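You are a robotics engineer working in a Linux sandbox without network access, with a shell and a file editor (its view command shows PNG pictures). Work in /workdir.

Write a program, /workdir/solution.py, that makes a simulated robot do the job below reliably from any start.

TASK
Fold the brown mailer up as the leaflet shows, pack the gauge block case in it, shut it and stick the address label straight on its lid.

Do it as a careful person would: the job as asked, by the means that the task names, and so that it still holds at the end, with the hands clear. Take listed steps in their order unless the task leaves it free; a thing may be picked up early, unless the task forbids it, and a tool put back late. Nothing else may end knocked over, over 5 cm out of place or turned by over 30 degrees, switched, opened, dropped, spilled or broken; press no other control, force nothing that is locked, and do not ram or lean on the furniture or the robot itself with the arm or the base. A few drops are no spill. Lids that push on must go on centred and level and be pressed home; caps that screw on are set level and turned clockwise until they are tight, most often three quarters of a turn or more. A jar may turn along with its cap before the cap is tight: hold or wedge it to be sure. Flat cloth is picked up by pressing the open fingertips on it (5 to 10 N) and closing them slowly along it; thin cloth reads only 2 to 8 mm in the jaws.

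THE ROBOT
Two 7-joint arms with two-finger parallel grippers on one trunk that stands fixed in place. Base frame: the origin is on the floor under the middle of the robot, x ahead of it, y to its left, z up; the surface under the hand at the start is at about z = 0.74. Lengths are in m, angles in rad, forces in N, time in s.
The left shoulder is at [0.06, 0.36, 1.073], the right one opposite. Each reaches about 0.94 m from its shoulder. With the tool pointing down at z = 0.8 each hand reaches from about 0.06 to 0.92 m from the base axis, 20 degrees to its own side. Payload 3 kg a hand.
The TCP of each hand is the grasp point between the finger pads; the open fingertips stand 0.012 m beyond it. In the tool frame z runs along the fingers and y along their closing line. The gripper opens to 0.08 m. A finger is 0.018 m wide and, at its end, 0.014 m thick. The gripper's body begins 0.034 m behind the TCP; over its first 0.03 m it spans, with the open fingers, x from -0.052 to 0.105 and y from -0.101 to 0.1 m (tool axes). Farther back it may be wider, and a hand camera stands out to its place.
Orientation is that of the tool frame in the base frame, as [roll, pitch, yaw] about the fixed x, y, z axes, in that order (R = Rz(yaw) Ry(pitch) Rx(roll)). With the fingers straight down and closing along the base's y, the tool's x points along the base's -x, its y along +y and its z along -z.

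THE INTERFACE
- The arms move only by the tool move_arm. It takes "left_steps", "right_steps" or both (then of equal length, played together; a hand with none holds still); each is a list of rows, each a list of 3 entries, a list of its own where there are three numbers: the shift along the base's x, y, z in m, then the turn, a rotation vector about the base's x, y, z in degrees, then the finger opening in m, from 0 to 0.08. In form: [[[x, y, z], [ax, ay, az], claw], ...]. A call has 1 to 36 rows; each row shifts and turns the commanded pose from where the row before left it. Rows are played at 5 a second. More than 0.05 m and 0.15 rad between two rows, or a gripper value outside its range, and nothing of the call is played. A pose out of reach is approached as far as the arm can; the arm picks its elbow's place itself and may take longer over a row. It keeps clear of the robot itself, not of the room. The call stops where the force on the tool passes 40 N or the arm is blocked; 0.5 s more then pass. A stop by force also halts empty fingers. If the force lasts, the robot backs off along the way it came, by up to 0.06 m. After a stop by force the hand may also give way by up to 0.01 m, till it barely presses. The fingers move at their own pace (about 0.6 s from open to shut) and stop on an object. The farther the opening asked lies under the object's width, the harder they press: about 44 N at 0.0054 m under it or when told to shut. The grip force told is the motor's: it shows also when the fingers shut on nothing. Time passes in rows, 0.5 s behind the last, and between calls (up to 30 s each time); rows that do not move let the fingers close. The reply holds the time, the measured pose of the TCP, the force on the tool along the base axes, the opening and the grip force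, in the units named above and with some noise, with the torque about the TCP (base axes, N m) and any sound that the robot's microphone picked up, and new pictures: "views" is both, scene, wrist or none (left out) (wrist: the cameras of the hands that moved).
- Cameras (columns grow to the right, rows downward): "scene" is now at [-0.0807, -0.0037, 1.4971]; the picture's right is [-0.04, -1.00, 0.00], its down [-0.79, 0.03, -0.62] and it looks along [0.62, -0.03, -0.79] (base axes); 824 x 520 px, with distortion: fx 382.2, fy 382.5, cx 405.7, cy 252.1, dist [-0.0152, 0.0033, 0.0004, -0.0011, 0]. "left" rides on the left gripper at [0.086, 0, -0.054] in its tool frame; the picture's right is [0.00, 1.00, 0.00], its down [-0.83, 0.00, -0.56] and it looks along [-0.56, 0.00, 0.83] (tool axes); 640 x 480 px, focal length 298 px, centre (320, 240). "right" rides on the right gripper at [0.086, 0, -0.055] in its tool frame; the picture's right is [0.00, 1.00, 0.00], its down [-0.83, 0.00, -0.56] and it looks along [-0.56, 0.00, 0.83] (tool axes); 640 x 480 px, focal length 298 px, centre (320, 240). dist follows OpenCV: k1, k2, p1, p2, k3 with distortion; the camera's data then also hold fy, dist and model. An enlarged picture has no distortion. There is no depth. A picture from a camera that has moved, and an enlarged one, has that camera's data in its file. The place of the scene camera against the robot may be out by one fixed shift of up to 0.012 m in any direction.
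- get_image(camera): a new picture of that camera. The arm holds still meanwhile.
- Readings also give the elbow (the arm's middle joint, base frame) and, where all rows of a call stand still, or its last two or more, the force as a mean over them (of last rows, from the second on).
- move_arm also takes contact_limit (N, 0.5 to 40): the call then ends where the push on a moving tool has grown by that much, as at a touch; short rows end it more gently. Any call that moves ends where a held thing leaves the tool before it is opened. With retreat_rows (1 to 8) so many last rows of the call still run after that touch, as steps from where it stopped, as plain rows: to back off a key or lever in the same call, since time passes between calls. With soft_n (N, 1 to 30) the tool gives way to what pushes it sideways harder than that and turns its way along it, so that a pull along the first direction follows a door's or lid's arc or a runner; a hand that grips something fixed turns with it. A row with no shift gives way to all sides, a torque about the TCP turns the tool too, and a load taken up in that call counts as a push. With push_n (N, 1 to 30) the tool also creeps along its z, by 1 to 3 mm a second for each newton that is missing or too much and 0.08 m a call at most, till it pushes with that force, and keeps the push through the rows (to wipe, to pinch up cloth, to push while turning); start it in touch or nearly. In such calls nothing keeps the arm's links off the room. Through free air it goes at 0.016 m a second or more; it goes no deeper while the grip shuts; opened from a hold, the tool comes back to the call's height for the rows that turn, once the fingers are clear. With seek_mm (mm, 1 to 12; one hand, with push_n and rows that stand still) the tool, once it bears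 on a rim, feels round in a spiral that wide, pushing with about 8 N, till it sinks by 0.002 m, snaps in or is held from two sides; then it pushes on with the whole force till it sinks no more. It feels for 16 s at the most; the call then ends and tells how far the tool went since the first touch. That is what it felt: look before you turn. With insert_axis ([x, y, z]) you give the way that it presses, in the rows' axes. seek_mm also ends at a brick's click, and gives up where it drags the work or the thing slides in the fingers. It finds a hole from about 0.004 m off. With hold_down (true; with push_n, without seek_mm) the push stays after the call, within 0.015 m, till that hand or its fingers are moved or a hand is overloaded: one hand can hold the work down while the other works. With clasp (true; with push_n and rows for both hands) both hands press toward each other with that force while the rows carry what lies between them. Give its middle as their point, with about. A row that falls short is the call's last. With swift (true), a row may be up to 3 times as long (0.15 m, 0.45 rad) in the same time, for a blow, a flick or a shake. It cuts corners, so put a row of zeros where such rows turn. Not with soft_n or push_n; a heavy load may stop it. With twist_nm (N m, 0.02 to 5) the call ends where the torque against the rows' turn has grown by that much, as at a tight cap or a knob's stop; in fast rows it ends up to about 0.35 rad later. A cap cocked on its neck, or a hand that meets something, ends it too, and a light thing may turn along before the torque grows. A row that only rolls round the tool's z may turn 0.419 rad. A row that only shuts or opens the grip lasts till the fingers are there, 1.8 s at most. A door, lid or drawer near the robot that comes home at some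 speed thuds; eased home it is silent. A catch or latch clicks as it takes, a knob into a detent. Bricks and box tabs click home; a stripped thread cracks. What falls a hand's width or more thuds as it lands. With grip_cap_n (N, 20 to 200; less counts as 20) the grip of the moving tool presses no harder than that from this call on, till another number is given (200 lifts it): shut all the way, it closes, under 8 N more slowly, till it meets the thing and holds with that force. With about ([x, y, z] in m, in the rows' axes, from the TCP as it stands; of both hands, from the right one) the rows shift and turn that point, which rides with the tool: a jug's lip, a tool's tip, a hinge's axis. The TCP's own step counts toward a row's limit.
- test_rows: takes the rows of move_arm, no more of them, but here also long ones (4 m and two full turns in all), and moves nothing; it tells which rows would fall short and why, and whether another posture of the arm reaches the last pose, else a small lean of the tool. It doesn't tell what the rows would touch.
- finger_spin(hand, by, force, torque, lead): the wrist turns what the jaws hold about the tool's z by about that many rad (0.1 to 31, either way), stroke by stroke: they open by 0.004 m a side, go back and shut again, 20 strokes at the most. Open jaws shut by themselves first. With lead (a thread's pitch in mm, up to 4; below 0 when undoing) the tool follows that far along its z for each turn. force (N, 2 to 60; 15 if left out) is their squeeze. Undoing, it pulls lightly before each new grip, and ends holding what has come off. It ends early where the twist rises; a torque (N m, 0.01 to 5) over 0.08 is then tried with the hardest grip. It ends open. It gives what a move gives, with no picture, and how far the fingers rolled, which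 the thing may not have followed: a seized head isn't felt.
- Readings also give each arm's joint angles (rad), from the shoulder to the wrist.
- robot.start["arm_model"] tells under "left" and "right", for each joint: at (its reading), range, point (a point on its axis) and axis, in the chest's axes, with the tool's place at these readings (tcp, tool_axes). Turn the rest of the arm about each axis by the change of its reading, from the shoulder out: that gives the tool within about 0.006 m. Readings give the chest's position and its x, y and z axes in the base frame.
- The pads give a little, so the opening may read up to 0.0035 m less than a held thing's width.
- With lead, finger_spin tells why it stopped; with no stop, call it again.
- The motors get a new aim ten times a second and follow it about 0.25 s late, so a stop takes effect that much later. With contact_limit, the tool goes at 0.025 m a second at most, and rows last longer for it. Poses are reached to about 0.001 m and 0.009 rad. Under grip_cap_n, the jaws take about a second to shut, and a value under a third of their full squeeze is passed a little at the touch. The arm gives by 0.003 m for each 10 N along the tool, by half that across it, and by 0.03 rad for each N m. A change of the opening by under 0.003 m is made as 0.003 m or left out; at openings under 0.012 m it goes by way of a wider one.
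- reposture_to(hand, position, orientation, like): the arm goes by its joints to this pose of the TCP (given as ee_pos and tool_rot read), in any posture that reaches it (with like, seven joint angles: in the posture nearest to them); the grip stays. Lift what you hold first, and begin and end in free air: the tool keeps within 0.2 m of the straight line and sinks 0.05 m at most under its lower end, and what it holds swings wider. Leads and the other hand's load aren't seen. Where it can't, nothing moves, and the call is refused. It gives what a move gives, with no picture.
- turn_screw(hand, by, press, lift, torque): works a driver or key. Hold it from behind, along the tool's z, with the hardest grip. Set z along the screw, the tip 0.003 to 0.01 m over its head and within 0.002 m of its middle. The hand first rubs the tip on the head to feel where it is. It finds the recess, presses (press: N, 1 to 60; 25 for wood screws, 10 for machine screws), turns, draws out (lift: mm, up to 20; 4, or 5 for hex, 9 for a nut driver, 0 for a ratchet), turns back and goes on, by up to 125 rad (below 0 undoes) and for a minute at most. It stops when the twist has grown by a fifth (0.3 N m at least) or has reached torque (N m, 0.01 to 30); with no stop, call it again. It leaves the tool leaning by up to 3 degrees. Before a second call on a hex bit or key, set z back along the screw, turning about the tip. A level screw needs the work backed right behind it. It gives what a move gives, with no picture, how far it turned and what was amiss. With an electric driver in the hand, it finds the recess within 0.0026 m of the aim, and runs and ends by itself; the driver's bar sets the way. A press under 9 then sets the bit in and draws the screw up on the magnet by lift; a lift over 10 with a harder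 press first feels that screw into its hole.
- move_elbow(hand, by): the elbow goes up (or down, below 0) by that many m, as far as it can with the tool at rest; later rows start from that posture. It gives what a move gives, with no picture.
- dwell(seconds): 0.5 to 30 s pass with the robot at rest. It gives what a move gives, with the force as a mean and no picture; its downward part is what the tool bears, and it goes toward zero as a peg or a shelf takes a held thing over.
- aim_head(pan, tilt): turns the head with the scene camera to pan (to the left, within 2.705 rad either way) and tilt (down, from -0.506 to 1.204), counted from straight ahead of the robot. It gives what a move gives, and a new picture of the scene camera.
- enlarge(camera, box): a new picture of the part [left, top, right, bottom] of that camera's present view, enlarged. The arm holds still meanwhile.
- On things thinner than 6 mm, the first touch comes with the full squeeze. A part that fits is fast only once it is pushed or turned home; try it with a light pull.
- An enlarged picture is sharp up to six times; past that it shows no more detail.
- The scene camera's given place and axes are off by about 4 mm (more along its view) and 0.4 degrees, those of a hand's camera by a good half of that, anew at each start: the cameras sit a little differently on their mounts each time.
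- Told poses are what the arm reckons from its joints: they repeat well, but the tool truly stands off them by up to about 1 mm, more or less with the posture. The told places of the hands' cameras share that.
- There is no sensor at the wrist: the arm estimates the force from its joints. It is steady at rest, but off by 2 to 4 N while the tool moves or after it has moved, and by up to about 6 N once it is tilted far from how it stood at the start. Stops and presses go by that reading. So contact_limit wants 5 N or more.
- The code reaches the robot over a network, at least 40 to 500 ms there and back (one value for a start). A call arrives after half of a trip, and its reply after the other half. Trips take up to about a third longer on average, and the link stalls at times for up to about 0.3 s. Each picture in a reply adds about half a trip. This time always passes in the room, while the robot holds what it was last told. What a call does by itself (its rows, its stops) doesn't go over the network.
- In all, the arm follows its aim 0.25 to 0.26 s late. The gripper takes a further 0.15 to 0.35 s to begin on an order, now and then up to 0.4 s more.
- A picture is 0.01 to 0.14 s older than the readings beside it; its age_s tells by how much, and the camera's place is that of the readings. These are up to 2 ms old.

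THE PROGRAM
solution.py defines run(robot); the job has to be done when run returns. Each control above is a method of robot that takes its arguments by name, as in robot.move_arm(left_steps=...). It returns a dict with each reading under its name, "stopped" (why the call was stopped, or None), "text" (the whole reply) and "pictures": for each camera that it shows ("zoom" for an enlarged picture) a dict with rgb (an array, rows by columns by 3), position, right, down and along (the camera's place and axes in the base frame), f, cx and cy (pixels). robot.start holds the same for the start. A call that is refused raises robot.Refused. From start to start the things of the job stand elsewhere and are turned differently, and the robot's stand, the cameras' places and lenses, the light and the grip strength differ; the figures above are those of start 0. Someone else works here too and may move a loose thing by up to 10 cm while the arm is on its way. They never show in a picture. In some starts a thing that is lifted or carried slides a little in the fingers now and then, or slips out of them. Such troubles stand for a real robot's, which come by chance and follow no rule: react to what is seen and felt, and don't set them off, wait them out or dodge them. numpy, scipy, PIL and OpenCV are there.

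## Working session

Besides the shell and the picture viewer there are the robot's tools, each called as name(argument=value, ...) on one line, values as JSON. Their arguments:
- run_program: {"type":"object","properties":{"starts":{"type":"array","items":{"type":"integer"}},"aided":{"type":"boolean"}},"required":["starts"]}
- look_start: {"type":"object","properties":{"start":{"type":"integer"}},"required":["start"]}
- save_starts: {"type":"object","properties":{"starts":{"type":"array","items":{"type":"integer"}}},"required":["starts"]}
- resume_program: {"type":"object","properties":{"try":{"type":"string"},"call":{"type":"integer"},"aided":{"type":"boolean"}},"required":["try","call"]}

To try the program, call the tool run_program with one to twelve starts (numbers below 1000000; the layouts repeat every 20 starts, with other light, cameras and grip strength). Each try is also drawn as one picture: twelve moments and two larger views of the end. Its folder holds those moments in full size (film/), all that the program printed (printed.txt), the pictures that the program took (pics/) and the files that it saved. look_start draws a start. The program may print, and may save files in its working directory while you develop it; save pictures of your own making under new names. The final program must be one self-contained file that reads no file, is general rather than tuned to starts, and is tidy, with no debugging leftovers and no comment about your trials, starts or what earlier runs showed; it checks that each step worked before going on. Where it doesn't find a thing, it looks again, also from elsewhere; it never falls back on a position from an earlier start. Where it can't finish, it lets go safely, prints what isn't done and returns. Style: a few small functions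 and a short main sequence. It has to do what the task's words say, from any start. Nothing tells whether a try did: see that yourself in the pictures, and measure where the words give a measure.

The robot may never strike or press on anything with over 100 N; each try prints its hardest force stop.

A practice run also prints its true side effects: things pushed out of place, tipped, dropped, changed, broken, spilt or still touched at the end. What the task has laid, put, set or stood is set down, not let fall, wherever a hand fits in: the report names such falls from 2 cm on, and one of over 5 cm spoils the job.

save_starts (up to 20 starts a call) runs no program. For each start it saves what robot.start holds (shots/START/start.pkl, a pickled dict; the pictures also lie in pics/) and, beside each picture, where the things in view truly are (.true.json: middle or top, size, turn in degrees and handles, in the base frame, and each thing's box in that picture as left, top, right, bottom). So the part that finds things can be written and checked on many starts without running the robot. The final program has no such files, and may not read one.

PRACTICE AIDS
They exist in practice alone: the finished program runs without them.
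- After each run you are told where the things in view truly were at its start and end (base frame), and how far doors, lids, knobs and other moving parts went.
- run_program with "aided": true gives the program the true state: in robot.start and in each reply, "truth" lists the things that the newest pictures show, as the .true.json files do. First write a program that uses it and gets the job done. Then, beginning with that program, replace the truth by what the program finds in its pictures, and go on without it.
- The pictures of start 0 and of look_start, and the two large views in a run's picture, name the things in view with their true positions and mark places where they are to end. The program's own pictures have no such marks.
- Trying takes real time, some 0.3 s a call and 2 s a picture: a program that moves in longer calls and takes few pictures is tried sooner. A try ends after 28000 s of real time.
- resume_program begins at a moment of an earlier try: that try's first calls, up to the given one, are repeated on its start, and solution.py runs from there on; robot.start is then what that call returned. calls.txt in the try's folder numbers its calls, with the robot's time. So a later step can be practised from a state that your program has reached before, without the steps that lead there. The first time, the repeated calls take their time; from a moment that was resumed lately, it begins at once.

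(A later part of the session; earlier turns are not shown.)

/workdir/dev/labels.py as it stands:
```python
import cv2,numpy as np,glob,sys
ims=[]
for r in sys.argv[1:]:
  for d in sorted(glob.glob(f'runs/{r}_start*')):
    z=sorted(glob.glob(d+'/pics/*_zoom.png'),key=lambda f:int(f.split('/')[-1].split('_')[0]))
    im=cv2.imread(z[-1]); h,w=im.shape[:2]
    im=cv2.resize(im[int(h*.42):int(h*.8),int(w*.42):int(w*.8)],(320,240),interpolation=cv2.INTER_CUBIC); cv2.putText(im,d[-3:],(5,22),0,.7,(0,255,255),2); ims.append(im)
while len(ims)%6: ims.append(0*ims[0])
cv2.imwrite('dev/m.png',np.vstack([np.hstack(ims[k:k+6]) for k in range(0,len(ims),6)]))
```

run_program(starts=[280,281,284,286,290,292,293,295,297,298])

```text
start 280: the program ran to its end; ended at 1502 s after 826 calls; force stops 1, the hardest at 40 N; side effects: none; picture: runs/121_start280/film.png
truly, at the start (base frame, m): brown mailer middle [0.465, -0.04, 0.741], turned -104.0 degrees; gauge block case middle [0.558, -0.265, 0.752], turned -106.0 degrees; brown mailer inside top [0.469, -0.041, 0.743], turned -104.0 degrees; address label middle [0.559, 0.198, 0.815], turned -59.0 degrees; label feeder middle [0.596, 0.22, 0.777], turned -59.0 degrees; brown mailer left inner wall middle [0.506, 0.123, 0.741], turned to 0.0 degrees (shut 90.0, open 0.0); brown mailer left wall top middle [0.499, 0.097, 0.741], turned to 0.0 degrees (shut 90.0, open 0.0); triangle plug gauge middle [0.536, -0.407, 0.786], turned -90.0 degrees; small round plug gauge middle [0.48, -0.407, 0.786], turned -90.0 degrees; brown mailer left outer wall middle [0.492, 0.07, 0.741], turned to -0.0 degrees (shut 90.0, open 0.0); large round plug gauge middle [0.592, -0.407, 0.786], turned -90.0 degrees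; brown mailer left back ear middle [0.564, 0.046, 0.741], turned to 0.0 degrees (shut 90.0, open 0.0); square plug gauge middle [0.424, -0.407, 0.786], turned -90.0 degrees; brown mailer left front ear middle [0.418, 0.083, 0.741], turned to -0.0 degrees (shut 90.0, open 0.0); brown mailer left lid wing middle [0.637, 0.014, 0.741], turned to 0.0 degrees (shut 90.0, open 0.0); gauge holder middle [0.508, -0.407, 0.748], turned -90.0 degrees
truly, at the end (base frame, m): brown mailer middle [0.452, -0.04, 0.741], turned -77.0 degrees; address label middle [0.454, -0.06, 0.79], turned -76.0 degrees; square plug gauge middle [0.424, -0.407, 0.786], turned -90.0 degrees; small round plug gauge middle [0.48, -0.407, 0.786], turned -90.0 degrees; triangle plug gauge middle [0.536, -0.407, 0.786], turned -90.0 degrees; valve block middle [0.498, -0.562, 0.753], turned -90.0 degrees; gauge holder middle [0.508, -0.407, 0.748], turned -90.0 degrees; large round plug gauge middle [0.592, -0.407, 0.786], turned -90.0 degrees; label feeder middle [0.596, 0.22, 0.777], turned -59.0 degrees; brown mailer right wall top middle [0.472, -0.123, 0.791], turned to 86.9 degrees (shut 90.0, open 0.0); brown mailer right front ear middle [0.442, -0.13, 0.765], turned to 89.4 degrees (shut 90.0, open 0.0)
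truly, parts that move: brown mailer left inner wall turns from 90 (shut) to 0 (open) degrees: 0 at the start, 0 to 132.1 on the way, 95.1 at the end; brown mailer left wall top turns from 90 (shut) to 0 (open) degrees: 0 at the start, -0.7 to 86.7 on the way, 84.1 at the end; brown mailer left outer wall turns from 90 (shut) to 0 (open) degrees: -0 at the start, -0.1 to 90.6 on the way, 89.4 at the end; brown mailer left back ear turns from 90 (shut) to 0 (open) degrees: 0 at the start, -28 to 150.5 on the way, 89.4 at the end; brown mailer left front ear turns from 90 (shut) to 0 (open) degrees: -0 at the start, -44.1 to 151.8 on the way, 89.4 at the end; brown mailer left lid wing turns from 90 (shut) to 0 (open) degrees: 0 at the start, 0 to 155.9 on the way, 90.3 at the end; brown mailer right back ear turns from 90 (shut) to 0 (open) degrees: 0 at the start, -28 to 149.5 on the way, 89.4 at the end; brown mailer right lid wing turns from 90 (shut) to 0 (open) degrees: 0 at the start, 0 to 153.8 on the way, 90.4 at the end
Trying to press the label down: stopped in row 27 (right hand): the force on the tool passed its limit at 40 N (the readings are from after the stop); the commanded pose is now the measured one
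The mailer is folded, packed, shut and labelled.

start 281: the program ran to its end; ended at 1373 s after 756 calls; force stops 0; side effects: none; picture: runs/121_start281/film.png
truly, at the start (base frame, m): brown mailer middle [0.543, -0.071, 0.741], turned -87.0 degrees; gauge block case middle [0.679, -0.288, 0.752], turned -70.0 degrees; brown mailer inside top [0.547, -0.071, 0.743], turned -87.0 degrees; address label middle [0.659, 0.144, 0.815], turned -92.0 degrees; brown mailer right inner wall middle [0.553, -0.239, 0.741], turned to 0.0 degrees (shut 90.0, open 0.0); brown mailer right wall top middle [0.551, -0.212, 0.741], turned to 0.0 degrees (shut 90.0, open 0.0); brown mailer right front ear middle [0.474, -0.183, 0.741], turned to -0.0 degrees (shut 90.0, open 0.0); brown mailer right outer wall middle [0.55, -0.184, 0.741], turned to -0.0 degrees (shut 90.0, open 0.0); label feeder middle [0.702, 0.142, 0.777], turned -92.0 degrees; brown mailer right back ear middle [0.625, -0.174, 0.741], turned to 0.0 degrees (shut 90.0, open 0.0); square plug gauge middle [0.524, -0.457, 0.786], turned -90.0 degrees; small round plug gauge middle [0.58, -0.457, 0.786], turned -90.0 degrees; brown mailer left back ear middle [0.612, 0.041, 0.741], turned to 0.0 degrees (shut 90.0, open 0.0); brown mailer left inner wall middle [0.533, 0.097, 0.741], turned to 0.0 degrees (shut 90.0, open 0.0); brown mailer front wall middle [0.466, -0.076, 0.741], turned to 0.0 degrees (shut 90.0, open 0.0); brown mailer left wall top middle [0.534, 0.07, 0.741], turned to 0.0 degrees (shut 90.0, open 0.0)
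truly, at the end (base frame, m): brown mailer middle [0.471, -0.021, 0.741], turned -77.0 degrees; address label middle [0.473, -0.044, 0.79], turned -77.0 degrees; square plug gauge middle [0.524, -0.457, 0.786], turned -90.0 degrees; small round plug gauge middle [0.58, -0.457, 0.786], turned -90.0 degrees; triangle plug gauge middle [0.636, -0.457, 0.786], turned -90.0 degrees; gauge holder middle [0.608, -0.457, 0.748], turned -90.0 degrees; valve block middle [0.598, -0.612, 0.753], turned -90.0 degrees; large round plug gauge middle [0.692, -0.457, 0.786], turned -90.0 degrees
truly, parts that move: brown mailer right inner wall turns from 90 (shut) to 0 (open) degrees: 0 at the start, 0 to 136.9 on the way, 92.5 at the end; brown mailer right wall top turns from 90 (shut) to 0 (open) degrees: 0 at the start, 0 to 88.9 on the way, 86.7 at the end; brown mailer right front ear turns from 90 (shut) to 0 (open) degrees: -0 at the start, -41 to 152.4 on the way, 89.4 at the end; brown mailer right outer wall turns from 90 (shut) to 0 (open) degrees: -0 at the start, -0.1 to 90.7 on the way, 89.4 at the end; brown mailer right back ear turns from 90 (shut) to 0 (open) degrees: 0 at the start, -27.8 to 149.5 on the way, 89.4 at the end; brown mailer left back ear turns from 90 (shut) to 0 (open) degrees: 0 at the start, -27.8 to 150 on the way, 89.4 at the end; brown mailer left inner wall turns from 90 (shut) to 0 (open) degrees: 0 at the start, 0 to 133.1 on the way, 93.8 at the end; brown mailer front wall turns from 90 (shut) to 0 (open) degrees: 0 at the start, 0 to 149.8 on the way, 89.3 at the end
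The mailer is folded, packed, shut and labelled.

start 284: the program ran to its end; ended at 1545 s after 757 calls; force stops 0; side effects: none; picture: runs/121_start284/film.png
truly, at the start (base frame, m): brown mailer middle [0.485, -0.147, 0.741], turned -93.0 degrees; gauge block case middle [0.61, -0.372, 0.752], turned 55.0 degrees; brown mailer inside top [0.489, -0.147, 0.743], turned -93.0 degrees; address label middle [0.649, 0.134, 0.815], turned -103.0 degrees; small round plug gauge middle [0.53, -0.507, 0.786], turned -90.0 degrees; triangle plug gauge middle [0.586, -0.507, 0.786], turned -90.0 degrees; square plug gauge middle [0.474, -0.507, 0.786], turned -90.0 degrees; large round plug gauge middle [0.642, -0.507, 0.786], turned -90.0 degrees; gauge holder middle [0.558, -0.507, 0.748], turned -90.0 degrees; brown mailer right inner wall middle [0.477, -0.315, 0.741], turned to 0.0 degrees (shut 90.0, open 0.0); brown mailer right wall top middle [0.478, -0.288, 0.741], turned to 0.0 degrees (shut 90.0, open 0.0); brown mailer right back ear middle [0.555, -0.258, 0.741], turned to 0.0 degrees (shut 90.0, open 0.0); brown mailer right outer wall middle [0.479, -0.26, 0.741], turned to -0.0 degrees (shut 90.0, open 0.0); brown mailer right lid wing middle [0.634, -0.249, 0.741], turned to 0.0 degrees (shut 90.0, open 0.0); brown mailer right front ear middle [0.404, -0.251, 0.741], turned to -0.0 degrees (shut 90.0, open 0.0); valve block middle [0.548, -0.662, 0.753], turned -90.0 degrees
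truly, at the end (base frame, m): brown mailer middle [0.497, -0.076, 0.741], turned -72.0 degrees; address label middle [0.5, -0.098, 0.79], turned -72.0 degrees; square plug gauge middle [0.474, -0.507, 0.786], turned -90.0 degrees; small round plug gauge middle [0.53, -0.507, 0.786], turned -90.0 degrees; triangle plug gauge middle [0.586, -0.507, 0.786], turned -90.0 degrees; gauge holder middle [0.558, -0.507, 0.748], turned -90.0 degrees; large round plug gauge middle [0.642, -0.507, 0.786], turned -90.0 degrees; valve block middle [0.548, -0.662, 0.753], turned -90.0 degrees; brown mailer right wall top middle [0.523, -0.157, 0.79], turned to 90.3 degrees (shut 90.0, open 0.0); brown mailer right front ear middle [0.495, -0.167, 0.765], turned to 89.4 degrees (shut 90.0, open 0.0); brown mailer right outer wall middle [0.524, -0.161, 0.766], turned to 89.4 degrees (shut 90.0, open 0.0); brown mailer right inner wall middle [0.522, -0.154, 0.766], turned to 88.9 degrees (shut 90.0, open 0.0); brown mailer right lid wing middle [0.521, -0.149, 0.77], turned to 90.4 degrees (shut 90.0, open 0.0)
truly, parts that move: brown mailer right inner wall turns from 90 (shut) to 0 (open) degrees: 0 at the start, 0 to 106.8 on the way, 88.9 at the end; brown mailer right wall top turns from 90 (shut) to 0 (open) degrees: 0 at the start, 0 to 98.2 on the way, 90.3 at the end; brown mailer right back ear turns from 90 (shut) to 0 (open) degrees: 0 at the start, -27.8 to 152.9 on the way, 89.4 at the end; brown mailer right outer wall turns from 90 (shut) to 0 (open) degrees: -0 at the start, -0.1 to 90.5 on the way, 89.4 at the end; brown mailer right lid wing turns from 90 (shut) to 0 (open) degrees: 0 at the start, 0 to 153.4 on the way, 90.4 at the end; brown mailer right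 front ear turns from 90 (shut) to 0 (open) degrees: -0 at the start, -42.1 to 149.9 on the way, 89.4 at the end; brown mailer front wall turns from 90 (shut) to 0 (open) degrees: 0 at the start, 0 to 150.1 on the way, 89.4 at the end; brown mailer left outer wall turns from 90 (shut) to 0 (open) degrees: -0 at the start, -0.1 to 90.6 on the way, 89.5 at the end
The mailer is folded, packed, shut and labelled.

start 286: the program ran to its end; ended at 1442 s after 849 calls; force stops 1, the hardest at 40 N; side effects: none; picture: runs/121_start286/film.png
truly, at the start (base frame, m): brown mailer middle [0.375, -0.031, 0.741], turned -121.0 degrees; gauge block case middle [0.52, -0.303, 0.752], turned 168.0 degrees; brown mailer inside top [0.378, -0.033, 0.743], turned -121.0 degrees; address label middle [0.526, 0.205, 0.815], turned -95.0 degrees; label feeder middle [0.569, 0.201, 0.777], turned -95.0 degrees; brown mailer left inner wall middle [0.461, 0.114, 0.741], turned to 0.0 degrees (shut 90.0, open 0.0); brown mailer left wall top middle [0.447, 0.09, 0.741], turned to 0.0 degrees (shut 90.0, open 0.0); brown mailer left outer wall middle [0.433, 0.066, 0.741], turned to -0.0 degrees (shut 90.0, open 0.0); brown mailer left back ear middle [0.495, 0.023, 0.741], turned to 0.0 degrees (shut 90.0, open 0.0); large round plug gauge middle [0.542, -0.457, 0.786], turned -90.0 degrees; triangle plug gauge middle [0.486, -0.457, 0.786], turned -90.0 degrees; brown mailer left front ear middle [0.365, 0.1, 0.741], turned to -0.0 degrees (shut 90.0, open 0.0); brown mailer left lid wing middle [0.555, -0.029, 0.741], turned to 0.0 degrees (shut 90.0, open 0.0); small round plug gauge middle [0.43, -0.457, 0.786], turned -90.0 degrees; brown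 mailer back wall middle [0.441, -0.07, 0.741], turned to -0.0 degrees (shut 90.0, open 0.0); gauge holder middle [0.458, -0.457, 0.748], turned -90.0 degrees
truly, at the end (base frame, m): brown mailer middle [0.452, -0.017, 0.741], turned -67.0 degrees; address label middle [0.454, -0.039, 0.789], turned -66.0 degrees; small round plug gauge middle [0.43, -0.457, 0.786], turned -90.0 degrees; square plug gauge middle [0.374, -0.457, 0.786], turned -90.0 degrees; triangle plug gauge middle [0.486, -0.457, 0.786], turned -90.0 degrees; large round plug gauge middle [0.542, -0.457, 0.786], turned -90.0 degrees; gauge holder middle [0.458, -0.457, 0.748], turned -90.0 degrees; valve block middle [0.448, -0.612, 0.753], turned -90.0 degrees; label feeder middle [0.569, 0.201, 0.777], turned -95.0 degrees
truly, parts that move: brown mailer left inner wall turns from 90 (shut) to 0 (open) degrees: 0 at the start, 0 to 129.5 on the way, 93.4 at the end; brown mailer left wall top turns from 90 (shut) to 0 (open) degrees: 0 at the start, -0.6 to 87.9 on the way, 85.7 at the end; brown mailer left outer wall turns from 90 (shut) to 0 (open) degrees: -0 at the start, -0 to 90.6 on the way, 89.4 at the end; brown mailer left back ear turns from 90 (shut) to 0 (open) degrees: 0 at the start, -28.2 to 149.5 on the way, 89.4 at the end; brown mailer left front ear turns from 90 (shut) to 0 (open) degrees: -0 at the start, -34.1 to 150.2 on the way, 89.4 at the end; brown mailer left lid wing turns from 90 (shut) to 0 (open) degrees: 0 at the start, 0 to 155.4 on the way, 91.4 at the end; brown mailer back wall turns from 90 (shut) to 0 (open) degrees: -0 at the start, -0 to 148.3 on the way, 91.2 at the end; brown mailer right lid wing turns from 90 (shut) to 0 (open) degrees: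 0 at the start, 0 to 155.9 on the way, 91.7 at the end
Trying to raise the front wall: stopped in row 12 (right hand): the force on the tool passed its limit at 40 N (the readings are from after the stop); the commanded pose is now the measured one
The mailer is folded, packed, shut and labelled.

start 290: the program ran to its end; ended at 1652 s after 878 calls; force stops 0; side effects: none; picture: runs/121_start290/film.png
truly, at the start (base frame, m): brown mailer middle [0.404, 0.087, 0.741], turned -114.0 degrees; gauge block case middle [0.518, -0.189, 0.752], turned 150.0 degrees; brown mailer inside top [0.408, 0.086, 0.743], turned -114.0 degrees; address label middle [0.54, 0.242, 0.815], turned -74.0 degrees; mailer leaflet middle [0.82, -0.052, 0.873], turned -94.0 degrees; large round plug gauge middle [0.542, -0.357, 0.786], turned -90.0 degrees; brown mailer right lid wing middle [0.507, -0.061, 0.741], turned to 0.0 degrees (shut 90.0, open 0.0); brown mailer tuck flap middle [0.61, -0.003, 0.741], turned to -0.0 degrees (shut 90.0, open 0.0); triangle plug gauge middle [0.486, -0.357, 0.786], turned -90.0 degrees; brown mailer lid middle [0.544, 0.026, 0.741], turned to -0.0 degrees (shut 90.0, open 0.0); label feeder middle [0.581, 0.254, 0.777], turned -74.0 degrees; brown mailer left inner wall middle [0.472, 0.241, 0.741], turned to 0.0 degrees (shut 90.0, open 0.0); brown mailer left wall top middle [0.461, 0.216, 0.741], turned to 0.0 degrees (shut 90.0, open 0.0); brown mailer left front ear middle [0.378, 0.216, 0.741], turned to -0.0 degrees (shut 90.0, open 0.0); brown mailer left outer wall middle [0.45, 0.191, 0.741], turned to -0.0 degrees (shut 90.0, open 0.0); small round plug gauge middle [0.43, -0.357, 0.786], turned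 -90.0 degrees
truly, at the end (base frame, m): brown mailer middle [0.362, 0.057, 0.741], turned -66.0 degrees; address label middle [0.368, 0.038, 0.79], turned -66.0 degrees; small round plug gauge middle [0.43, -0.357, 0.786], turned -90.0 degrees; square plug gauge middle [0.374, -0.357, 0.786], turned -90.0 degrees; triangle plug gauge middle [0.486, -0.357, 0.786], turned -90.0 degrees; valve block middle [0.448, -0.512, 0.753], turned -90.0 degrees; large round plug gauge middle [0.542, -0.357, 0.786], turned -90.0 degrees; gauge holder middle [0.458, -0.357, 0.748], turned -90.0 degrees; label feeder middle [0.581, 0.254, 0.777], turned -74.0 degrees; brown mailer left wall top middle [0.328, 0.135, 0.791], turned to 85.9 degrees (shut 90.0, open 0.0); brown mailer left outer wall middle [0.326, 0.138, 0.766], turned to 89.4 degrees (shut 90.0, open 0.0); brown mailer left inner wall middle [0.329, 0.132, 0.767], turned to 93.2 degrees (shut 90.0, open 0.0); brown mailer left lid wing middle [0.331, 0.128, 0.77], turned to 91.0 degrees (shut 90.0, open 0.0)
truly, parts that move: brown mailer right lid wing turns from 90 (shut) to 0 (open) degrees: 0 at the start, 0 to 158.8 on the way, 93.5 at the end; brown mailer tuck flap turns from 90 (shut) to 0 (open) degrees: -0 at the start, -0 to 111.4 on the way, 87.9 at the end; brown mailer lid turns from 90 (shut) to 0 (open) degrees: -0 at the start, -1.6 to 91.5 on the way, 91.5 at the end; brown mailer left inner wall turns from 90 (shut) to 0 (open) degrees: 0 at the start, 0 to 130.1 on the way, 93.2 at the end; brown mailer left wall top turns from 90 (shut) to 0 (open) degrees: 0 at the start, -0.7 to 88.7 on the way, 85.9 at the end; brown mailer left front ear turns from 90 (shut) to 0 (open) degrees: -0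 at the start, -40.6 to 152 on the way, 89.4 at the end; brown mailer left outer wall turns from 90 (shut) to 0 (open) degrees: -0 at the start, -0.1 to 90.6 on the way, 89.4 at the end; brown mailer right back ear turns from 90 (shut) to 0 (open) degrees: 0 at the start, -29.3 to 152.9 on the way, 89.4 at the end
Trying to roll the left wall: reposture_to was refused: it found no way there; nothing moved
The mailer is folded, packed, shut and labelled.

start 292: the program ran to its end; ended at 1409 s after 725 calls; force stops 1, the hardest at 40 N; side effects: none; picture: runs/121_start292/film.png
truly, at the start (base frame, m): brown mailer middle [0.544, -0.041, 0.741], turned -113.0 degrees; gauge block case middle [0.662, -0.272, 0.752], turned 170.0 degrees; brown mailer inside top [0.548, -0.042, 0.743], turned -113.0 degrees; address label middle [0.707, 0.174, 0.815], turned -107.0 degrees; label feeder middle [0.749, 0.161, 0.777], turned -107.0 degrees; brown mailer left inner wall middle [0.609, 0.114, 0.741], turned to 0.0 degrees (shut 90.0, open 0.0); brown mailer left wall top middle [0.599, 0.089, 0.741], turned to 0.0 degrees (shut 90.0, open 0.0); small round plug gauge middle [0.58, -0.407, 0.786], turned -90.0 degrees; brown mailer left outer wall middle [0.588, 0.063, 0.741], turned to -0.0 degrees (shut 90.0, open 0.0); square plug gauge middle [0.524, -0.407, 0.786], turned -90.0 degrees; brown mailer left front ear middle [0.516, 0.088, 0.741], turned to -0.0 degrees (shut 90.0, open 0.0); triangle plug gauge middle [0.636, -0.407, 0.786], turned -90.0 degrees; brown mailer left back ear middle [0.656, 0.029, 0.741], turned to 0.0 degrees (shut 90.0, open 0.0); large round plug gauge middle [0.692, -0.407, 0.786], turned -90.0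 degrees; gauge holder middle [0.608, -0.407, 0.748], turned -90.0 degrees; brown mailer right back ear middle [0.572, -0.169, 0.741], turned to 0.0 degrees (shut 90.0, open 0.0)
truly, at the end (base frame, m): brown mailer middle [0.513, -0.04, 0.741], turned -89.0 degrees; address label middle [0.511, -0.062, 0.79], turned -89.0 degrees; square plug gauge middle [0.524, -0.407, 0.786], turned -90.0 degrees; small round plug gauge middle [0.58, -0.407, 0.786], turned -90.0 degrees; triangle plug gauge middle [0.636, -0.407, 0.786], turned -90.0 degrees; valve block middle [0.598, -0.562, 0.753], turned -90.0 degrees; gauge holder middle [0.608, -0.407, 0.748], turned -90.0 degrees; large round plug gauge middle [0.692, -0.407, 0.786], turned -90.0 degrees; brown mailer right wall top middle [0.515, -0.125, 0.791], turned to 86.9 degrees (shut 90.0, open 0.0)
truly, parts that move: brown mailer left inner wall turns from 90 (shut) to 0 (open) degrees: 0 at the start, 0 to 127.5 on the way, 95.6 at the end; brown mailer left wall top turns from 90 (shut) to 0 (open) degrees: 0 at the start, -0.7 to 85.6 on the way, 83.5 at the end; brown mailer left outer wall turns from 90 (shut) to 0 (open) degrees: -0 at the start, -0.1 to 90.5 on the way, 89.4 at the end; brown mailer left front ear turns from 90 (shut) to 0 (open) degrees: -0 at the start, -38.5 to 151.4 on the way, 89.4 at the end; brown mailer left back ear turns from 90 (shut) to 0 (open) degrees: 0 at the start, -27.7 to 149.8 on the way, 89.4 at the end; brown mailer right back ear turns from 90 (shut) to 0 (open) degrees: 0 at the start, -27.7 to 150.6 on the way, 89.4 at the end; brown mailer right inner wall turns from 90 (shut) to 0 (open) degrees: 0 at the start, 0 to 132 on the way, 92.2 at the end; brown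 mailer right lid wing turns from 90 (shut) to 0 (open) degrees: 0 at the start, 0 to 154.2 on the way, 90.8 at the end
Trying to press the label down: stopped in row 17 (right hand): the force on the tool passed its limit at 40 N (the readings are from after the stop); the commanded pose is now the measured one
The mailer is folded, packed, shut and labelled.

start 293: the program ran to its end; ended at 1451 s after 863 calls; force stops 0; side effects: none; picture: runs/121_start293/film.png
truly, at the start (base frame, m): brown mailer middle [0.394, 0.046, 0.741], turned -91.0 degrees; gauge block case middle [0.594, -0.194, 0.752], turned -79.0 degrees; brown mailer inside top [0.398, 0.046, 0.743], turned -91.0 degrees; address label middle [0.494, 0.316, 0.815], turned -90.0 degrees; label feeder middle [0.537, 0.316, 0.777], turned -90.0 degrees; large round plug gauge middle [0.542, -0.307, 0.786], turned -90.0 degrees; brown mailer right lid wing middle [0.545, -0.052, 0.741], turned to 0.0 degrees (shut 90.0, open 0.0); triangle plug gauge middle [0.486, -0.307, 0.786], turned -90.0 degrees; brown mailer right back ear middle [0.467, -0.063, 0.741], turned to 0.0 degrees (shut 90.0, open 0.0); mailer leaflet middle [0.776, 0.09, 0.873], turned -88.0 degrees; brown mailer tuck flap middle [0.618, 0.04, 0.741], turned to -0.0 degrees (shut 90.0, open 0.0); small round plug gauge middle [0.43, -0.307, 0.786], turned -90.0 degrees; brown mailer lid middle [0.546, 0.042, 0.741], turned to -0.0 degrees (shut 90.0, open 0.0); brown mailer left lid wing middle [0.55, 0.137, 0.741], turned to 0.0 degrees (shut 90.0, open 0.0); gauge holder middle [0.458, -0.307, 0.748], turned -90.0 degrees; brown mailer left back ear middle [0.472, 0.152, 0.741], turned to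 0.0 degrees (shut 90.0, open 0.0)
truly, at the end (base frame, m): brown mailer middle [0.405, 0.078, 0.741], turned -73.0 degrees; address label middle [0.412, 0.058, 0.79], turned -73.0 degrees; valve block middle [0.448, -0.462, 0.753], turned -90.0 degrees; small round plug gauge middle [0.43, -0.307, 0.786], turned -90.0 degrees; square plug gauge middle [0.374, -0.307, 0.786], turned -90.0 degrees; triangle plug gauge middle [0.486, -0.307, 0.786], turned -90.0 degrees; large round plug gauge middle [0.542, -0.307, 0.786], turned -90.0 degrees; label feeder middle [0.537, 0.316, 0.777], turned -90.0 degrees; gauge holder middle [0.458, -0.307, 0.748], turned -90.0 degrees; brown mailer left wall top middle [0.38, 0.159, 0.791], turned to 85.1 degrees (shut 90.0, open 0.0); brown mailer left outer wall middle [0.379, 0.163, 0.766], turned to 89.4 degrees (shut 90.0, open 0.0); brown mailer left inner wall middle [0.381, 0.156, 0.767], turned to 94.0 degrees (shut 90.0, open 0.0); brown mailer left lid wing middle [0.383, 0.151, 0.77], turned to 92.4 degrees (shut 90.0, open 0.0); brown mailer left front ear middle [0.352, 0.15, 0.765], turned to 89.4 degrees (shut 90.0, open 0.0)
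truly, parts that move: brown mailer right lid wing turns from 90 (shut) to 0 (open) degrees: 0 at the start, 0 to 152.2 on the way, 89.4 at the end; brown mailer right back ear turns from 90 (shut) to 0 (open) degrees: 0 at the start, -29.2 to 152.1 on the way, 89.4 at the end; brown mailer tuck flap turns from 90 (shut) to 0 (open) degrees: -0 at the start, -0 to 113.3 on the way, 87.9 at the end; brown mailer lid turns from 90 (shut) to 0 (open) degrees: -0 at the start, -1.5 to 91.5 on the way, 91.5 at the end; brown mailer left lid wing turns from 90 (shut) to 0 (open) degrees: 0 at the start, 0 to 157.2 on the way, 92.4 at the end; brown mailer left back ear turns from 90 (shut) to 0 (open) degrees: 0 at the start, -29.2 to 151.3 on the way, 89.5 at the end; brown mailer right inner wall turns from 90 (shut) to 0 (open) degrees: 0 at the start, 0 to 102.4 on the way, 90.1 at the end; brown mailer right wall top turns from 90 (shut) to 0 (open) degrees: 0 at the start, 0 to 98.6 on the way, 89.1 at the end
The mailer is folded, packed, shut and labelled.

start 295: the program ran to its end; ended at 1333 s after 786 calls; force stops 0; side effects: none; picture: runs/121_start295/film.png
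truly, at the start (base frame, m): brown mailer middle [0.492, 0.034, 0.741], turned -128.0 degrees; gauge block case middle [0.609, -0.285, 0.752], turned -30.0 degrees; brown mailer inside top [0.495, 0.032, 0.743], turned -128.0 degrees; address label middle [0.659, 0.164, 0.815], turned -76.0 degrees; label feeder middle [0.701, 0.174, 0.777], turned -76.0 degrees; brown mailer left inner wall middle [0.596, 0.166, 0.741], turned to 0.0 degrees (shut 90.0, open 0.0); brown mailer left wall top middle [0.579, 0.145, 0.741], turned to 0.0 degrees (shut 90.0, open 0.0); brown mailer left outer wall middle [0.562, 0.123, 0.741], turned to -0.0 degrees (shut 90.0, open 0.0); triangle plug gauge middle [0.586, -0.407, 0.786], turned -90.0 degrees; brown mailer left front ear middle [0.499, 0.166, 0.741], turned to -0.0 degrees (shut 90.0, open 0.0); large round plug gauge middle [0.642, -0.407, 0.786], turned -90.0 degrees; small round plug gauge middle [0.53, -0.407, 0.786], turned -90.0 degrees; brown mailer left back ear middle [0.618, 0.072, 0.741], turned to 0.0 degrees (shut 90.0, open 0.0); square plug gauge middle [0.474, -0.407, 0.786], turned -90.0 degrees; gauge holder middle [0.558, -0.407, 0.748], turned -90.0 degrees; brown mailer left lid wing middle [0.671, 0.013, 0.741], turned to 0.0 degrees (shut 90.0, open 0.0)
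truly, at the end (base frame, m): brown mailer middle [0.469, -0.007, 0.741], turned -88.0 degrees; address label middle [0.468, -0.026, 0.79], turned -88.0 degrees; square plug gauge middle [0.474, -0.407, 0.786], turned -90.0 degrees; small round plug gauge middle [0.53, -0.407, 0.786], turned -90.0 degrees; triangle plug gauge middle [0.586, -0.407, 0.786], turned -90.0 degrees; valve block middle [0.548, -0.562, 0.753], turned -90.0 degrees; gauge holder middle [0.558, -0.407, 0.748], turned -90.0 degrees; large round plug gauge middle [0.642, -0.407, 0.786], turned -90.0 degrees
truly, parts that move: brown mailer left inner wall turns from 90 (shut) to 0 (open) degrees: 0 at the start, 0 to 130 on the way, 92.8 at the end; brown mailer left wall top turns from 90 (shut) to 0 (open) degrees: 0 at the start, -0.7 to 88.5 on the way, 86.3 at the end; brown mailer left outer wall turns from 90 (shut) to 0 (open) degrees: -0 at the start, -0 to 90.6 on the way, 89.4 at the end; brown mailer left front ear turns from 90 (shut) to 0 (open) degrees: -0 at the start, -44 to 152.9 on the way, 89.4 at the end; brown mailer left back ear turns from 90 (shut) to 0 (open) degrees: 0 at the start, -27.9 to 149.2 on the way, 89.4 at the end; brown mailer left lid wing turns from 90 (shut) to 0 (open) degrees: 0 at the start, 0 to 156.1 on the way, 91 at the end; brown mailer right lid wing turns from 90 (shut) to 0 (open) degrees: 0 at the start, 0 to 154.2 on the way, 90.5 at the end; brown mailer tuck flap turns from 90 (shut) to 0 (open) degrees: -0 at the start, -0 to 115.1 on the way, 87.9 at the end
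The mailer is folded, packed, shut and labelled.

start 297: the program ran to its end; ended at 1550 s after 826 calls; force stops 0; side effects: none; picture: runs/121_start297/film.png
truly, at the start (base frame, m): brown mailer middle [0.42, -0.059, 0.741], turned -81.0 degrees; gauge block case middle [0.6, -0.234, 0.752], turned 111.0 degrees; brown mailer inside top [0.424, -0.058, 0.743], turned -81.0 degrees; address label middle [0.492, 0.256, 0.815], turned -119.0 degrees; large round plug gauge middle [0.592, -0.407, 0.786], turned -90.0 degrees; triangle plug gauge middle [0.536, -0.407, 0.786], turned -90.0 degrees; small round plug gauge middle [0.48, -0.407, 0.786], turned -90.0 degrees; label feeder middle [0.53, 0.236, 0.777], turned -119.0 degrees; brown mailer right back ear middle [0.511, -0.154, 0.741], turned to 0.0 degrees (shut 90.0, open 0.0); brown mailer right lid wing middle [0.586, -0.129, 0.741], turned to 0.0 degrees (shut 90.0, open 0.0); brown mailer right inner wall middle [0.445, -0.225, 0.741], turned to 0.0 degrees (shut 90.0, open 0.0); brown mailer right wall top middle [0.441, -0.198, 0.741], turned to 0.0 degrees (shut 90.0, open 0.0); gauge holder middle [0.508, -0.407, 0.748], turned -90.0 degrees; square plug gauge middle [0.424, -0.407, 0.786], turned -90.0 degrees; brown mailer right outer wall middle [0.437, -0.171, 0.741], turned to -0.0 degrees (shut 90.0, open 0.0); brown mailer left lid wing middle [0.557, 0.058, 0.741], turned to 0.0 degrees (shut 90.0, open 0.0)
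truly, at the end (base frame, m): brown mailer middle [0.481, 0.009, 0.741], turned -79.0 degrees; address label middle [0.483, -0.011, 0.79], turned -80.0 degrees; square plug gauge middle [0.424, -0.407, 0.786], turned -90.0 degrees; small round plug gauge middle [0.48, -0.407, 0.786], turned -90.0 degrees; triangle plug gauge middle [0.536, -0.407, 0.786], turned -90.0 degrees; valve block middle [0.498, -0.562, 0.753], turned -90.0 degrees; gauge holder middle [0.508, -0.407, 0.748], turned -90.0 degrees; large round plug gauge middle [0.592, -0.407, 0.786], turned -90.0 degrees; label feeder middle [0.53, 0.236, 0.777], turned -119.0 degrees
truly, parts that move: brown mailer right back ear turns from 90 (shut) to 0 (open) degrees: 0 at the start, -28.6 to 150.4 on the way, 89.4 at the end; brown mailer right lid wing turns from 90 (shut) to 0 (open) degrees: 0 at the start, 0 to 153.4 on the way, 90.2 at the end; brown mailer right inner wall turns from 90 (shut) to 0 (open) degrees: 0 at the start, 0 to 105 on the way, 92.1 at the end; brown mailer right wall top turns from 90 (shut) to 0 (open) degrees: 0 at the start, 0 to 99 on the way, 87 at the end; brown mailer right outer wall turns from 90 (shut) to 0 (open) degrees: -0 at the start, -0.1 to 90.5 on the way, 89.4 at the end; brown mailer left lid wing turns from 90 (shut) to 0 (open) degrees: 0 at the start, 0 to 157.5 on the way, 92.7 at the end; brown mailer lid turns from 90 (shut) to 0 (open) degrees: -0 at the start, -1.5 to 91.5 on the way, 91.5 at the end; brown mailer back wall turns from 90 (shut) to 0 (open) degrees: -0 at the start, -0 to 148.5 on the way, 91.2 at the end
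Trying to pack the case: the case has slid in the fingers
The mailer is folded, packed, shut and labelled.

start 298: the program ran to its end; ended at 2120 s after 1018 calls; force stops 0; side effects: none; picture: runs/121_start298/film.png
truly, at the start (base frame, m): brown mailer middle [0.489, 0.065, 0.741], turned 126.0 degrees; gauge block case middle [0.59, -0.266, 0.752], turned -172.0 degrees; brown mailer inside top [0.486, 0.062, 0.743], turned 126.0 degrees; address label middle [0.541, 0.257, 0.815], turned -79.0 degrees; label feeder middle [0.583, 0.265, 0.777], turned -79.0 degrees; brown mailer right front ear middle [0.488, 0.196, 0.741], turned to -0.0 degrees (shut 90.0, open 0.0); brown mailer right wall top middle [0.407, 0.179, 0.741], turned to 0.0 degrees (shut 90.0, open 0.0); brown mailer right outer wall middle [0.423, 0.156, 0.741], turned to 0.0 degrees (shut 90.0, open 0.0); brown mailer right inner wall middle [0.391, 0.201, 0.741], turned to 0.0 degrees (shut 90.0, open 0.0); brown mailer front wall middle [0.552, 0.11, 0.741], turned to 0.0 degrees (shut 90.0, open 0.0); brown mailer right back ear middle [0.365, 0.108, 0.741], turned to 0.0 degrees (shut 90.0, open 0.0); small round plug gauge middle [0.53, -0.357, 0.786], turned -90.0 degrees; triangle plug gauge middle [0.586, -0.357, 0.786], turned -90.0 degrees; large round plug gauge middle [0.642, -0.357, 0.786], turned -90.0 degrees; square plug gauge middle [0.474, -0.357, 0.786], turned -90.0 degrees; brown mailer back wall middle [0.427, 0.02, 0.741], turned to -0.0 degrees (shut 90.0, open 0.0)
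truly, at the end (base frame, m): brown mailer middle [0.493, 0.029, 0.741], turned -89.0 degrees; address label middle [0.49, 0.008, 0.79], turned -89.0 degrees; square plug gauge middle [0.474, -0.357, 0.786], turned -90.0 degrees; small round plug gauge middle [0.53, -0.357, 0.786], turned -90.0 degrees; valve block middle [0.548, -0.512, 0.753], turned -90.0 degrees; triangle plug gauge middle [0.586, -0.357, 0.786], turned -90.0 degrees; gauge holder middle [0.558, -0.357, 0.748], turned -90.0 degrees; large round plug gauge middle [0.642, -0.357, 0.786], turned -90.0 degrees; label feeder middle [0.583, 0.265, 0.777], turned -79.0 degrees
truly, parts that move: brown mailer right front ear turns from 90 (shut) to 0 (open) degrees: -0 at the start, -27.9 to 154.6 on the way, 89.4 at the end; brown mailer right wall top turns from 90 (shut) to 0 (open) degrees: 0 at the start, -0.2 to 98.2 on the way, 90.9 at the end; brown mailer right outer wall turns from 90 (shut) to 0 (open) degrees: 0 at the start, -1.5 to 90.5 on the way, 89.4 at the end; brown mailer right inner wall turns from 90 (shut) to 0 (open) degrees: 0 at the start, 0 to 101.4 on the way, 88.3 at the end; brown mailer front wall turns from 90 (shut) to 0 (open) degrees: 0 at the start, 0 to 146.8 on the way, 89.4 at the end; brown mailer right back ear turns from 90 (shut) to 0 (open) degrees: 0 at the start, -28.1 to 150.6 on the way, 89.4 at the end; brown mailer back wall turns from 90 (shut) to 0 (open) degrees: -0 at the start, -0.6 to 148.3 on the way, 91.2 at the end; brown mailer left inner wall turns from 90 (shut) to 0 (open) degrees: 0 at the start, 0 to 129.6 on the way, 96.8 at the end
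Trying to raise the front wall: there is no room for the mailer
The mailer is folded, packed, shut and labelled.
```

```bash
cd /workdir; cmp solution.py dev/final_121.py && echo same; timeout 20 python3 dev/labels.py 121 | tail -12
```

```text
same
```

View /workdir/dev/m.png

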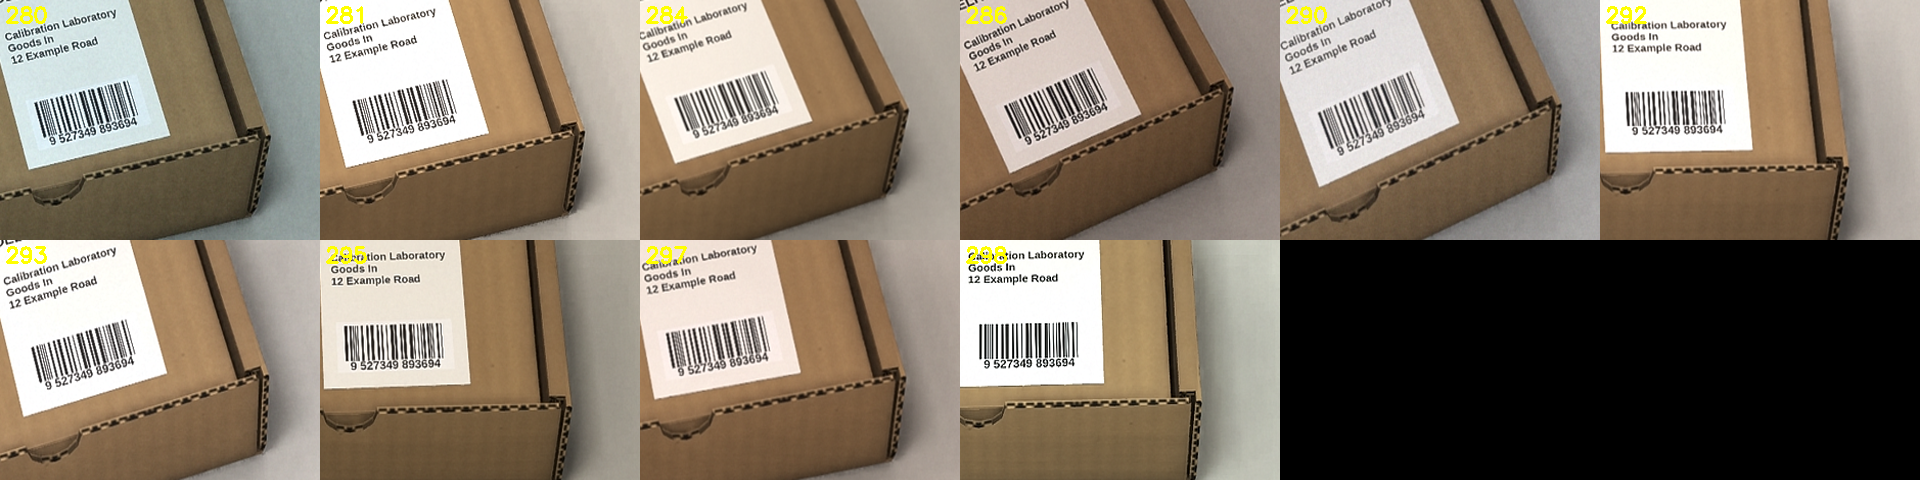

